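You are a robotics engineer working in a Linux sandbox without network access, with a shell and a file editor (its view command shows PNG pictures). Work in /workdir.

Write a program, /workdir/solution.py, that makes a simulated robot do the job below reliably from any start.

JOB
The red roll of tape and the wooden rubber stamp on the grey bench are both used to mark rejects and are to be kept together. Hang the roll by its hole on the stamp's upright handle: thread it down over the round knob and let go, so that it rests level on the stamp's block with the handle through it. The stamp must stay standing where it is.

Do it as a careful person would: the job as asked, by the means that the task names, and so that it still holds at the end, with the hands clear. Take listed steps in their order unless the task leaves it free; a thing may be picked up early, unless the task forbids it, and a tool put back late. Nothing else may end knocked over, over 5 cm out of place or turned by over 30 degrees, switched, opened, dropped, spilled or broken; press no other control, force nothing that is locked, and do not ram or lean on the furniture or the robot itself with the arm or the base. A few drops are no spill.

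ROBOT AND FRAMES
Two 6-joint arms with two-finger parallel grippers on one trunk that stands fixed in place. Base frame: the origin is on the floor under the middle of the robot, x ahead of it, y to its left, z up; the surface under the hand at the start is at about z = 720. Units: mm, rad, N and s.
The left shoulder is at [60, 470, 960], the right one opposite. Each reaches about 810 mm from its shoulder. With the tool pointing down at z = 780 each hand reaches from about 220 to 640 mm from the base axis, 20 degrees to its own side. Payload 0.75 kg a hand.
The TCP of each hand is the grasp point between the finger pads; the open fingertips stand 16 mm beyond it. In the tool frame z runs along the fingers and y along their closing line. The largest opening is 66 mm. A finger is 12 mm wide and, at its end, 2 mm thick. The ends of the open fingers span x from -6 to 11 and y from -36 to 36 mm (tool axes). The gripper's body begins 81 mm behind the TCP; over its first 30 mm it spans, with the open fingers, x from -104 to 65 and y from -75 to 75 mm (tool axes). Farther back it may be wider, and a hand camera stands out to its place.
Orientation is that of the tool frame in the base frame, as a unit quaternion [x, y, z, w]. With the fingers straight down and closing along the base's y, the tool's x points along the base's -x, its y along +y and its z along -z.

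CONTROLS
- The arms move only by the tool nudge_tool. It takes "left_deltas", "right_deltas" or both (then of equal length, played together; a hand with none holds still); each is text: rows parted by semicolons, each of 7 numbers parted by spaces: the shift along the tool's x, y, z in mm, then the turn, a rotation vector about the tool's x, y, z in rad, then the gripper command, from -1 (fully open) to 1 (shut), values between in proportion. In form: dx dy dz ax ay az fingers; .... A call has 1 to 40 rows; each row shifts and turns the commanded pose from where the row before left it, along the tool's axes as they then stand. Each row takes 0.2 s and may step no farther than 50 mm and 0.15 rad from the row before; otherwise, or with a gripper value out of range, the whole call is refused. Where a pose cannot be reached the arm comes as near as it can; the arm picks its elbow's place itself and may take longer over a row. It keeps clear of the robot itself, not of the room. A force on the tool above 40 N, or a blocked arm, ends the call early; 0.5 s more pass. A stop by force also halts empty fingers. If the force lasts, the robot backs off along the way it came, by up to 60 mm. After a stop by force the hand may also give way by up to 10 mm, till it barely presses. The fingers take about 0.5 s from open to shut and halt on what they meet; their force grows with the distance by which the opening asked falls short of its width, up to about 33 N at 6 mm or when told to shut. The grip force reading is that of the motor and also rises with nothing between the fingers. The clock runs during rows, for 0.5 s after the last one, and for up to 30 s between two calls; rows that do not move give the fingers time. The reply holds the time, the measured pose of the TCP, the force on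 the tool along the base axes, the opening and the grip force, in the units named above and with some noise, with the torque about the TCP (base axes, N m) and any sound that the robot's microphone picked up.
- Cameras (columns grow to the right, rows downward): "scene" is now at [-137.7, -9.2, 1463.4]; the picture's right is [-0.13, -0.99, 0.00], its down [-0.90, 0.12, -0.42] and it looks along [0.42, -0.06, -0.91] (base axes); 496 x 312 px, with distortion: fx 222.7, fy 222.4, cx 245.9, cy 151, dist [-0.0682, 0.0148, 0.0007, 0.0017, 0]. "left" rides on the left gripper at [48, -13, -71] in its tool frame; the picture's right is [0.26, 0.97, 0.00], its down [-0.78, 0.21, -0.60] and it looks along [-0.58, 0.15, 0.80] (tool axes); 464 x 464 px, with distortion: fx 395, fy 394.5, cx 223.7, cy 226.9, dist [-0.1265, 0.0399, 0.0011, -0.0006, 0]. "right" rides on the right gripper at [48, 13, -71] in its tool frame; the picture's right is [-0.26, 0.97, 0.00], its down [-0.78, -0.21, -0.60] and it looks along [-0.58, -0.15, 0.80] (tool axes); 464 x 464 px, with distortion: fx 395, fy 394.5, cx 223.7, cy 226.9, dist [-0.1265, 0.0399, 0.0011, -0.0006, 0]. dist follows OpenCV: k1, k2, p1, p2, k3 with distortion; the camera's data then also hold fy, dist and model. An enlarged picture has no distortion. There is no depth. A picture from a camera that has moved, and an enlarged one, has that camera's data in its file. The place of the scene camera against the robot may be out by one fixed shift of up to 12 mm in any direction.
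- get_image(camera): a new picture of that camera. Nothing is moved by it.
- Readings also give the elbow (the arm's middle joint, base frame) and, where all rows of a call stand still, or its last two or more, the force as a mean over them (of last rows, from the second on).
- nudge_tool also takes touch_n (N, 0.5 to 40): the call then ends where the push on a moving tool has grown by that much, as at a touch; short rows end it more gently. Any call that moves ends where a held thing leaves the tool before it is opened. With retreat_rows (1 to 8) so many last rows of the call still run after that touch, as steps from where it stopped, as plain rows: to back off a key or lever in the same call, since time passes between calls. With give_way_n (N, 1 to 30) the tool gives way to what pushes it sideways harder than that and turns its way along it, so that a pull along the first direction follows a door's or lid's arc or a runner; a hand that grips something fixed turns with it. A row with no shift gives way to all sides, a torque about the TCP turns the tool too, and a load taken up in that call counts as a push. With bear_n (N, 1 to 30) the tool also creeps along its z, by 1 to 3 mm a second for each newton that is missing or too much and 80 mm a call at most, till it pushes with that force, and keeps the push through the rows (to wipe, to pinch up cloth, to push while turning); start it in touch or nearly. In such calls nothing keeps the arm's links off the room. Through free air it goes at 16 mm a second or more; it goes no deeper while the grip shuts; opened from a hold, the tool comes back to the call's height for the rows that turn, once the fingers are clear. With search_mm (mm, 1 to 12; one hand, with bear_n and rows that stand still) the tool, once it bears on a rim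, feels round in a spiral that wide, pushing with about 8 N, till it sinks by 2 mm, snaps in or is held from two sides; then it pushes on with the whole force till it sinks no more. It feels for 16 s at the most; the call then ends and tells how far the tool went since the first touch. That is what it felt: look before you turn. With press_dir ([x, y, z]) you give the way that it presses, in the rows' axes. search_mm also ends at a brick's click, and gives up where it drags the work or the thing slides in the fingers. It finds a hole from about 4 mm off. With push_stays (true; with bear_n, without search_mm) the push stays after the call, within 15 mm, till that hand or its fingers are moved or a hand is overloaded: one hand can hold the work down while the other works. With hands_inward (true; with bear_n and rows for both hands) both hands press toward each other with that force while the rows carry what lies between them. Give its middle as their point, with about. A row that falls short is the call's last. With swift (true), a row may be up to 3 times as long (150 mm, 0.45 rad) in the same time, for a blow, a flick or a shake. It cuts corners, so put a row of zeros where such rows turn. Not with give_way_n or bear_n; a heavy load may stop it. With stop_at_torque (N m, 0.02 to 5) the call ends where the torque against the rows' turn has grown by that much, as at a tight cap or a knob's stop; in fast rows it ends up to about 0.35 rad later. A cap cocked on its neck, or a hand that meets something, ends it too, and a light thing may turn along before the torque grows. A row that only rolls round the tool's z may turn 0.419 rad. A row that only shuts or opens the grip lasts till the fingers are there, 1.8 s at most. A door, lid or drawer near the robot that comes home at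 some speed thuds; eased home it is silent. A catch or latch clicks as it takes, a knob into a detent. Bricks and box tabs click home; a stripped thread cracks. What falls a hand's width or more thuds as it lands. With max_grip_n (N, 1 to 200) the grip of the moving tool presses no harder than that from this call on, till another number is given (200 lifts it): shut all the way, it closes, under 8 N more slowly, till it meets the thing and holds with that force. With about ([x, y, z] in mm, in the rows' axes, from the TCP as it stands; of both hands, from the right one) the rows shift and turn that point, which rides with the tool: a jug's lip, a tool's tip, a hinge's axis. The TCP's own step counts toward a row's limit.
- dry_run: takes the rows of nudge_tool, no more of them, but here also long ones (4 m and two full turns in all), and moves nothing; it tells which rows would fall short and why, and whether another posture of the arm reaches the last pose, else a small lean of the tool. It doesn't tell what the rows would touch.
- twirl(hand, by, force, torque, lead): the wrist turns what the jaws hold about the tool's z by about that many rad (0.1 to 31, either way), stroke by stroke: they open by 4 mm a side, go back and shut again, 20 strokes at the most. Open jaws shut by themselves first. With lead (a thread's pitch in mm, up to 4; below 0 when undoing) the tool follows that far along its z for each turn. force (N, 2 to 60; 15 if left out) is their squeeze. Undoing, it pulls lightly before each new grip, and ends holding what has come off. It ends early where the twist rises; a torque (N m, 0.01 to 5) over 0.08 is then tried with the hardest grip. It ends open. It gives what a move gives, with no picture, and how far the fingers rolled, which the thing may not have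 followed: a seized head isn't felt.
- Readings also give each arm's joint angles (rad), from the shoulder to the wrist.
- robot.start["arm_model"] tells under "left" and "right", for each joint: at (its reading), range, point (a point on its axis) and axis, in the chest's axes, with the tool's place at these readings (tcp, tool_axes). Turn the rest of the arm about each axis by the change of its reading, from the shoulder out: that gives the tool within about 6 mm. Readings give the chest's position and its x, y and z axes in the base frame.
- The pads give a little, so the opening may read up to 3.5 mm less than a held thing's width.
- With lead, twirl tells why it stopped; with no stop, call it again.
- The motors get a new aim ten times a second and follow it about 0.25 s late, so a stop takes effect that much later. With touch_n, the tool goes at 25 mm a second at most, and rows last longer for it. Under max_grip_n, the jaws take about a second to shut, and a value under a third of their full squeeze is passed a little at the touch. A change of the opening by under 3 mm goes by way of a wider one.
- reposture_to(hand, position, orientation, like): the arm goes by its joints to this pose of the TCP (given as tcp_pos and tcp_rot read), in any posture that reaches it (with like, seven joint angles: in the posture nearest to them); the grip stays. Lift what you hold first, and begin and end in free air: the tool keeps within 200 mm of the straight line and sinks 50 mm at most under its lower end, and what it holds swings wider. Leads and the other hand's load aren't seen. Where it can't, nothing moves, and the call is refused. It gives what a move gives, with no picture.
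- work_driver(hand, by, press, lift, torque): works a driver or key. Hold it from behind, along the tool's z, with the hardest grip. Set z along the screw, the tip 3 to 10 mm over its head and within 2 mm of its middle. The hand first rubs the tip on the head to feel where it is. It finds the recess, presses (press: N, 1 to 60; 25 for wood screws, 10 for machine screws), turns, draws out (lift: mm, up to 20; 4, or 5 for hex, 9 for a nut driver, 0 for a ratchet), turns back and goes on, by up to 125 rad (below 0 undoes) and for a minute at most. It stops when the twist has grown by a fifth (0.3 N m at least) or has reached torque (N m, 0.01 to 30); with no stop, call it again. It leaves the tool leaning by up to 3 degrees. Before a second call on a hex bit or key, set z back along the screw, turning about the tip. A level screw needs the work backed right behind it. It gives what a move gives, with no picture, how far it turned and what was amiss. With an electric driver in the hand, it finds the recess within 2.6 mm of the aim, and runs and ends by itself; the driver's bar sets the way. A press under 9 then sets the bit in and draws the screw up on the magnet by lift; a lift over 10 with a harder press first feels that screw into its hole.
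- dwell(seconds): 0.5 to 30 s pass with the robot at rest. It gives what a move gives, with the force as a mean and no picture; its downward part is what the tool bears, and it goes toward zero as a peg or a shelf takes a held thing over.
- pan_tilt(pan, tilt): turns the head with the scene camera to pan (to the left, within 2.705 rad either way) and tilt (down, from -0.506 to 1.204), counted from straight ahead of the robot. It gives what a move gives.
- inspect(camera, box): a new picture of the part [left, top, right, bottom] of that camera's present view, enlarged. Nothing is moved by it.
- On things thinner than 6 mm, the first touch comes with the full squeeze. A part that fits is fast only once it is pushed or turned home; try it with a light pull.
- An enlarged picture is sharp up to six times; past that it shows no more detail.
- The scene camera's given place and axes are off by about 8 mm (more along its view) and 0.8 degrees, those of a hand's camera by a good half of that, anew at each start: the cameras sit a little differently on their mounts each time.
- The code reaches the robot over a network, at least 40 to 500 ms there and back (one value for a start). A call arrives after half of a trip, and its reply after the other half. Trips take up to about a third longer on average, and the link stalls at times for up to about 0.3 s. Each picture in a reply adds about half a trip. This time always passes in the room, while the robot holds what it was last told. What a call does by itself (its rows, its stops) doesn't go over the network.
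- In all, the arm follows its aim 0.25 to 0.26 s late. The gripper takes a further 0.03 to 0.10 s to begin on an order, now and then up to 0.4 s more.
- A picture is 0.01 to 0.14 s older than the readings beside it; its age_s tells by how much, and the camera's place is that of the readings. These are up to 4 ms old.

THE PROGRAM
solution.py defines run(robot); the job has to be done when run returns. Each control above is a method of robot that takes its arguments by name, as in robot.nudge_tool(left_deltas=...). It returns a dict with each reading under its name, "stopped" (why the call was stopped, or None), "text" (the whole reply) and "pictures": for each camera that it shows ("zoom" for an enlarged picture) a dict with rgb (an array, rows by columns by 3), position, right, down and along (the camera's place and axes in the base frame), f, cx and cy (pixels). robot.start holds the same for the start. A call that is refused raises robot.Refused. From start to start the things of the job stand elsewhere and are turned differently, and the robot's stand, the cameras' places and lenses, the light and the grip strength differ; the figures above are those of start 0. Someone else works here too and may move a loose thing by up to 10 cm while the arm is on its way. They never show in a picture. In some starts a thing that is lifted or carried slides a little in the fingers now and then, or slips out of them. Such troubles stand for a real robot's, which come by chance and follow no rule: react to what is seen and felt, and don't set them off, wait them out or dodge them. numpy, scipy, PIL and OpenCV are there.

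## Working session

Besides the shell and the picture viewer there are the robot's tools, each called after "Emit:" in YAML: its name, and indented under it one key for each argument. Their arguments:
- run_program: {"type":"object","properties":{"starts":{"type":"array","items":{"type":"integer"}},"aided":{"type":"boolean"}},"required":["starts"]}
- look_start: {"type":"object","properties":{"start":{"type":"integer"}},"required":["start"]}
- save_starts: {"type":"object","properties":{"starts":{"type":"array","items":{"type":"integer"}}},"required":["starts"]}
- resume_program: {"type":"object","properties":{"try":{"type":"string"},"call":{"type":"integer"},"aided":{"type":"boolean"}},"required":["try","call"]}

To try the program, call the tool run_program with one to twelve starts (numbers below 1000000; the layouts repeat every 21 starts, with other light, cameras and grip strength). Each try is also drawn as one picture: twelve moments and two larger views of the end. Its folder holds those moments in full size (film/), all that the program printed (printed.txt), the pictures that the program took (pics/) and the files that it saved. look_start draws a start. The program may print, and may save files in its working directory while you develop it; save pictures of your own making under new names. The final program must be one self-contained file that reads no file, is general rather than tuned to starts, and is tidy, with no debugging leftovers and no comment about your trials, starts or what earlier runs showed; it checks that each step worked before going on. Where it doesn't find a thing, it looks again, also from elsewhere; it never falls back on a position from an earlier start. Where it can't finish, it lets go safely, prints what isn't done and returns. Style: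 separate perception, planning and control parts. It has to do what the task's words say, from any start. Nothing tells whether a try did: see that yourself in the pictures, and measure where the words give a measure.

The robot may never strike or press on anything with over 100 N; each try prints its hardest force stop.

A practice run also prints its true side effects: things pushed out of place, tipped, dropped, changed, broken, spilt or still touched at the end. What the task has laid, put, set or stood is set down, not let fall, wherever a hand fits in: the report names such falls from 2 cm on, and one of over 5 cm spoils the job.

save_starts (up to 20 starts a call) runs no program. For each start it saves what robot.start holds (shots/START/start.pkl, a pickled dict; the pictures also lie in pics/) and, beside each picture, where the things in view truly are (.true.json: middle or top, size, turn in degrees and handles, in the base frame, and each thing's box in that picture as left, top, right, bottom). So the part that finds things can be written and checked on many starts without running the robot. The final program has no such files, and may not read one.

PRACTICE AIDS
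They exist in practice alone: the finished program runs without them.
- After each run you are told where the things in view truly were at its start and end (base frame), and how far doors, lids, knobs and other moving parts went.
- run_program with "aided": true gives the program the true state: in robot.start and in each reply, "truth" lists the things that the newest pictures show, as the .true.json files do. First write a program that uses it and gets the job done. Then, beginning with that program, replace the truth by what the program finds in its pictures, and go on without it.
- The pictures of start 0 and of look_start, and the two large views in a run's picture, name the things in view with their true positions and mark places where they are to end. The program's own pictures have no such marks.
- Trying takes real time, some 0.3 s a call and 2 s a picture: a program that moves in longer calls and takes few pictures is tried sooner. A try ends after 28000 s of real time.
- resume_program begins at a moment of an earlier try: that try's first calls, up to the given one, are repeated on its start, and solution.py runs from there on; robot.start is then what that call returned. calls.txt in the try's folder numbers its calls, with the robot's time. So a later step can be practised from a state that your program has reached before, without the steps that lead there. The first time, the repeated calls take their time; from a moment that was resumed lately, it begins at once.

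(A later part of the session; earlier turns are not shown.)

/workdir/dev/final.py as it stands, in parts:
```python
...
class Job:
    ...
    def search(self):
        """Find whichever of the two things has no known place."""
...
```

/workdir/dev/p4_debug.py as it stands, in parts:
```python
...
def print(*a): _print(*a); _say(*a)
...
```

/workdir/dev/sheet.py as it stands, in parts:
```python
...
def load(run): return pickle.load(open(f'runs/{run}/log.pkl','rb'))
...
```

```bash
cd /workdir && ls runs/053_start311/pics | head -20; cat runs/053_start311/pics/$(ls runs/053_start311/pics | grep -E 'right.*json' | sed -n 2p); echo; grep -n "has moved" -B32 -A22 solution.py | sed -n 1,130p
```

```text
000_left.json
000_left.png
000_right.json
000_right.png
000_scene.json
000_scene.png
005_scene.json
005_scene.png
006_zoom.json
006_zoom.png
008_scene.json
008_scene.png
009_zoom.json
009_zoom.png
011_right.json
011_right.png
017_right.json
017_right.png
019_right.json
019_right.png
{"position": [416.6, -83.3, 917.6], "right": [0.9176, 0.3972, -0.0177], "down": [0.3306, -0.7374, 0.589], "along": [0.2209, -0.5463, -0.8079], "f": 395.0, "cx": 223.7, "cy": 226.9, "fy": 394.5, "dist": [-0.1265, 0.0399, 0.0011, -0.0006, 0], "model": "radial", "age_s": 0.041}
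1019-        return False
1020-
1021-    # -- the steps -----------------------------------------------------------------------
1022-
1023-    def pick(self, arm):
1024-        """Pinch the roll's wall and lift it a little."""
1025-        grasp = plan_grasp(arm, self.roll, self.stamp)[1]
1026-        self.roll = self.examine(arm, ROLL, self.roll, grasp and grasp.tool_pose(self.roll))
1027-        if self.roll is None:
1028-            raise Setback("the roll is no longer where it was")
1029-        if apart(self.roll.p, self.stamp.p) < 120:
1030-            view = arm.look()
1031-            view.place_roll(self.roll)
1032-            seen = track(STAMP, view, self.stamp, leeway(8, 4, 0.1, 0.1)) or find(STAMP, view)
1033-            self.stamp = seen.pose if seen else self.stamp
1034-        grasp = plan_grasp(arm, self.roll, self.stamp)[1]
1035-        if grasp is None:
1036-            raise Setback(f"the {arm.side} hand cannot get at the roll")
1037-        on_stamp = threaded(self.roll, self.stamp)
1038-
1039-        def tool_at(height):
1040-            return grasp.tool_pose(self.roll).shifted(height * self.roll.axis)
1041-
1042-        def watch_roll():
1043-            close = np.linalg.norm(arm.pose.p - tool_at(0).p) < 20
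1044-            sigma = leeway(2, 1, 0.005, 0.1) if close else leeway(6, 3, 0.01, 0.1)
1045-            view = arm.look()
1046-            seen = track(ROLL, view, self.roll, sigma) or find(ROLL, view)
1047-            if seen is None or np.linalg.norm(seen.pose.p - self.roll.p) > 20:
1048-                self.roll = None
1049-                arm.shun_this_pose()
1050-                arm.withdraw()
1051:                raise Setback("the roll has moved")
1052-            if on_stamp:
1053-                self.stamp = self.stamp.shifted(seen.pose.p - self.roll.p)
1054-            self.roll = Pose(seen.pose.p, self.roll.R)
1055-
1056-        arm.set_opening(grasp.opening)
1057-        arm.travel(tool_at(70))
1058-        watch_roll()
1059-        arm.descend(tool_at, (45, 26, 12, 0), watch_roll, (3, 3, 4))
1060-        arm.set_opening(0)
1061-        arm.grip = grasp.grip
1062-        for pose in plan_lift(arm.pose, arm.grip, self.stamp):
1063-            arm.move(pose, pace=6.0)
1064-        self.check_grip(arm)
1065-
1066-    def let_go(self, arm, openings):
1067-        self.roll, arm.grip = arm.pose @ arm.grip, None
1068-        for opening in openings:
1069-            arm.set_opening(opening)
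1070-        arm.withdraw()
1071-
1072-    def set_down(self, arm, spot):
1073-        """Lay the held roll on the bench there."""
--
1087-        spots = (plan_spot(view, giver, grip, taker, self.roll, self.stamp) for view in self.surveys())
1088-        spot = next(filter(None, spots), None)
1089-        if spot is None:
1090-            raise Setback("there is no bare spot for the roll")
1091-        if not giver.grip:
1092-            self.pick(giver)
1093-        self.set_down(giver, spot.p)
1094-
1095-    def thread(self, arm):
1096-        """Lower the held roll over the knob onto the block, and let go."""
1097-        def plan():
1098-            way = plan_threading(arm, self.stamp, arm.grip, self.clutter)[1]
1099-            if way is None or not arm.grip_sound:
1100-                raise Setback("this grip does not do for threading")
1101-            return way
1102-
1103-        def tool_at(height):
1104-            return way.roll_pose(self.stamp, height) @ arm.grip.inverse()
1105-
1106-        def watch():
1107-            """Down to the knob, the stamp's place is measured; lower down too little of it shows."""
1108-            view = self.check_grip(arm)
1109-            if not arm.grip_sound:
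1110-                raise Setback("the roll has slid too far in the fingers")
1111-            above = (arm.pose @ arm.grip).p[2] > self.stamp.p[2] + KNOB_HEIGHT
1112-            seen = above and track(STAMP, view, self.stamp, leeway(1.5, 1, 0.005, 0.01))
1113-            if seen:
1114-                self.stamp = Pose(seen.pose.p, self.stamp.R)
1115-            elif not still_there(STAMP, view, self.stamp):
1116-                self.stamp = None
1117-                arm.shun_this_pose()
1118-                arm.rise()
1119:                raise Setback("the stamp has moved")
1120-
1121-        way, rough = plan(), self.stamp
1122-        self.stamp = self.examine(arm, STAMP, rough, tool_at(0))
1123-        if self.stamp is None:
1124-            raise Setback("the stamp is no longer where it was")
1125-        if apart(self.stamp.p, rough.p) < 30:  # the cameras' disagreement, which holds for the clutter too
1126-            self.clutter = self.clutter + self.stamp.p - rough.p
1127-        if angle_between(self.stamp.axis, UP) > MOST_SLANT:
1128-            raise Setback("the stamp does not stand upright")
1129-        way = plan()
1130-        arm.travel(tool_at(HOVER_HEIGHT + 12))
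1131-        arm.descend(tool_at, HOVER_HEIGHT - np.array([0, 12, 24]), watch, (2.5, 2.5, 6))
1132-        arm.descend(tool_at, np.linspace(64, way.seat + 3, 5), watch, (1.2, 2.3, 3))
1133-        self.let_go(arm, [(arm.opening + NARROW_OPENING) / 2, NARROW_OPENING])
1134-
1135-    def choose_hanger(self):
1136-        """The arm that is to thread the roll; a relay counts as an extra cost."""
1137-        def cost(arm):
1138-            if self.holder:
1139-                fetch = 0.0 if arm.grip else RELAY_COST
1140-            else:
1141-                fetch = min(RELAY_COST, plan_grasp(arm, self.roll, self.stamp)[0])
```

```bash
cd /workdir && grep -nE "truth|open\(|pickle|imwrite|imread|\.save|sleep|dwell|trial|earlier run|start [0-9]" solution.py; python3 -m pyflakes solution.py 2>&1 | head; python3 -c "import ast;ast.parse(open('solution.py').read());print('parses')"; cmp solution.py runs/053_start320/solution.py && echo same-as-run
```

```text
python3.13: No module named pyflakes
parses
same-as-run
```

```bash
cd /workdir && cat > /tmp/h.py <<'E'
import json, glob, os, re, numpy as np
from PIL import Image, ImageDraw
runs=[d for d in sorted(glob.glob('runs/05[23]_start3*')) if 'has moved' in open(d+'/printed.txt').read()]
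tiles=[]
for d in runs:
    fs=sorted(glob.glob(d+'/pics/*.json'))
    fs=[f for f in fs if not os.path.basename(f).startswith('000') and 'true' not in f]
    seq=[];seen=False
    for f in fs:
        hand=re.search(r'_(left|right)\.json',f)
        if hand: seq.append(f); seen=True
        elif seen: break
    out=[]
    for f in seq:
        j=json.load(open(f)); s=1 if 'left' in f else -1
        C=np.array([j['right'],j['down'],j['along']]).T
        T=np.array([[0.26*s,0.97,0],[-0.78,0.21*s,-0.6],[-0.58,0.15*s,0.8]]).T
        R=C@np.linalg.inv(T); tcp=np.array(j['position'])-R@np.array([48,-13*s,-71])
        out.append(round(float((tcp+16*R[:,2])[2]-738)))
    print(d,'fingertip height over the top of the roll at each picture:',out)
    for f in seq[-2:]:
        im=Image.open(f[:-5]+'.png').convert('RGB').resize((232,232)); ImageDraw.Draw(im).text((3,3),d[-3:]+' '+os.path.basename(f)[:-5],fill=(255,255,0)); tiles.append(im)
W=Image.new('RGB',(232*6,232*((len(tiles)+5)//6)))
for i,t in enumerate(tiles): W.paste(t,(232*(i%6),232*(i//6)))
W.save('/workdir/dev/moved_pairs.png')
E
python3 /tmp/h.py
```

```text
runs/052_start301 fingertip height over the top of the roll at each picture: [90, 57, 34]
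runs/052_start302 fingertip height over the top of the roll at each picture: [92, 57, 31]
runs/052_start304 fingertip height over the top of the roll at each picture: [88, 57]
runs/052_start305 fingertip height over the top of the roll at each picture: [91, 55, 30]
runs/052_start308 fingertip height over the top of the roll at each picture: [90, 56]
runs/052_start310 fingertip height over the top of the roll at each picture: [89, 58]
runs/053_start311 fingertip height over the top of the roll at each picture: [92, 60, 29]
runs/053_start313 fingertip height over the top of the roll at each picture: [89, 55, 30]
runs/053_start314 fingertip height over the top of the roll at each picture: [95, 57]
runs/053_start315 fingertip height over the top of the roll at each picture: [88, 52, 32]
runs/053_start319 fingertip height over the top of the roll at each picture: [89, 55]
runs/053_start320 fingertip height over the top of the roll at each picture: [92, 95, 55, 31]
```

View /workdir/dev/moved_pairs.png

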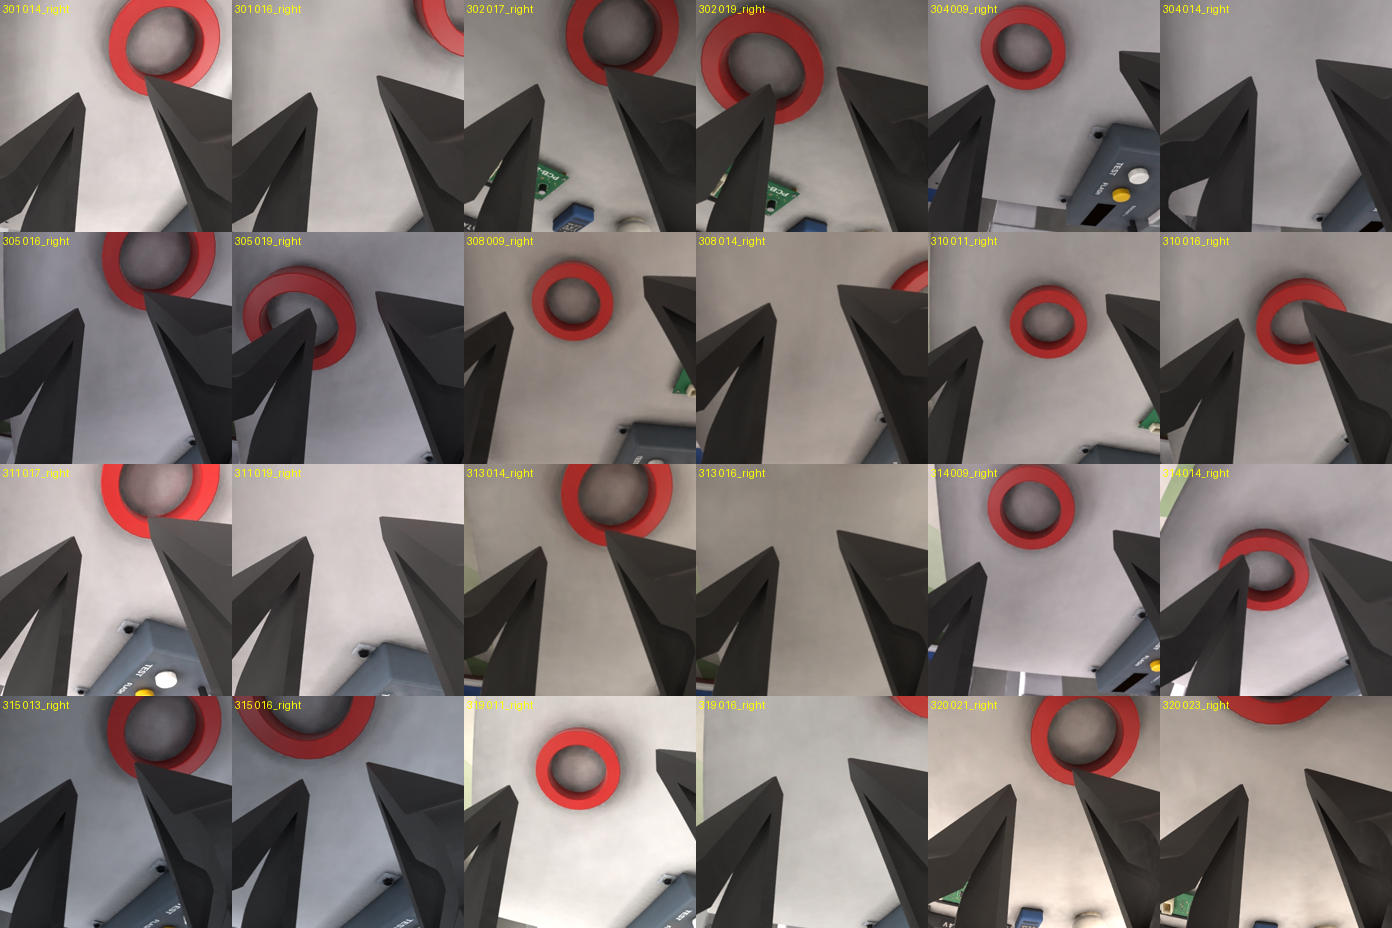

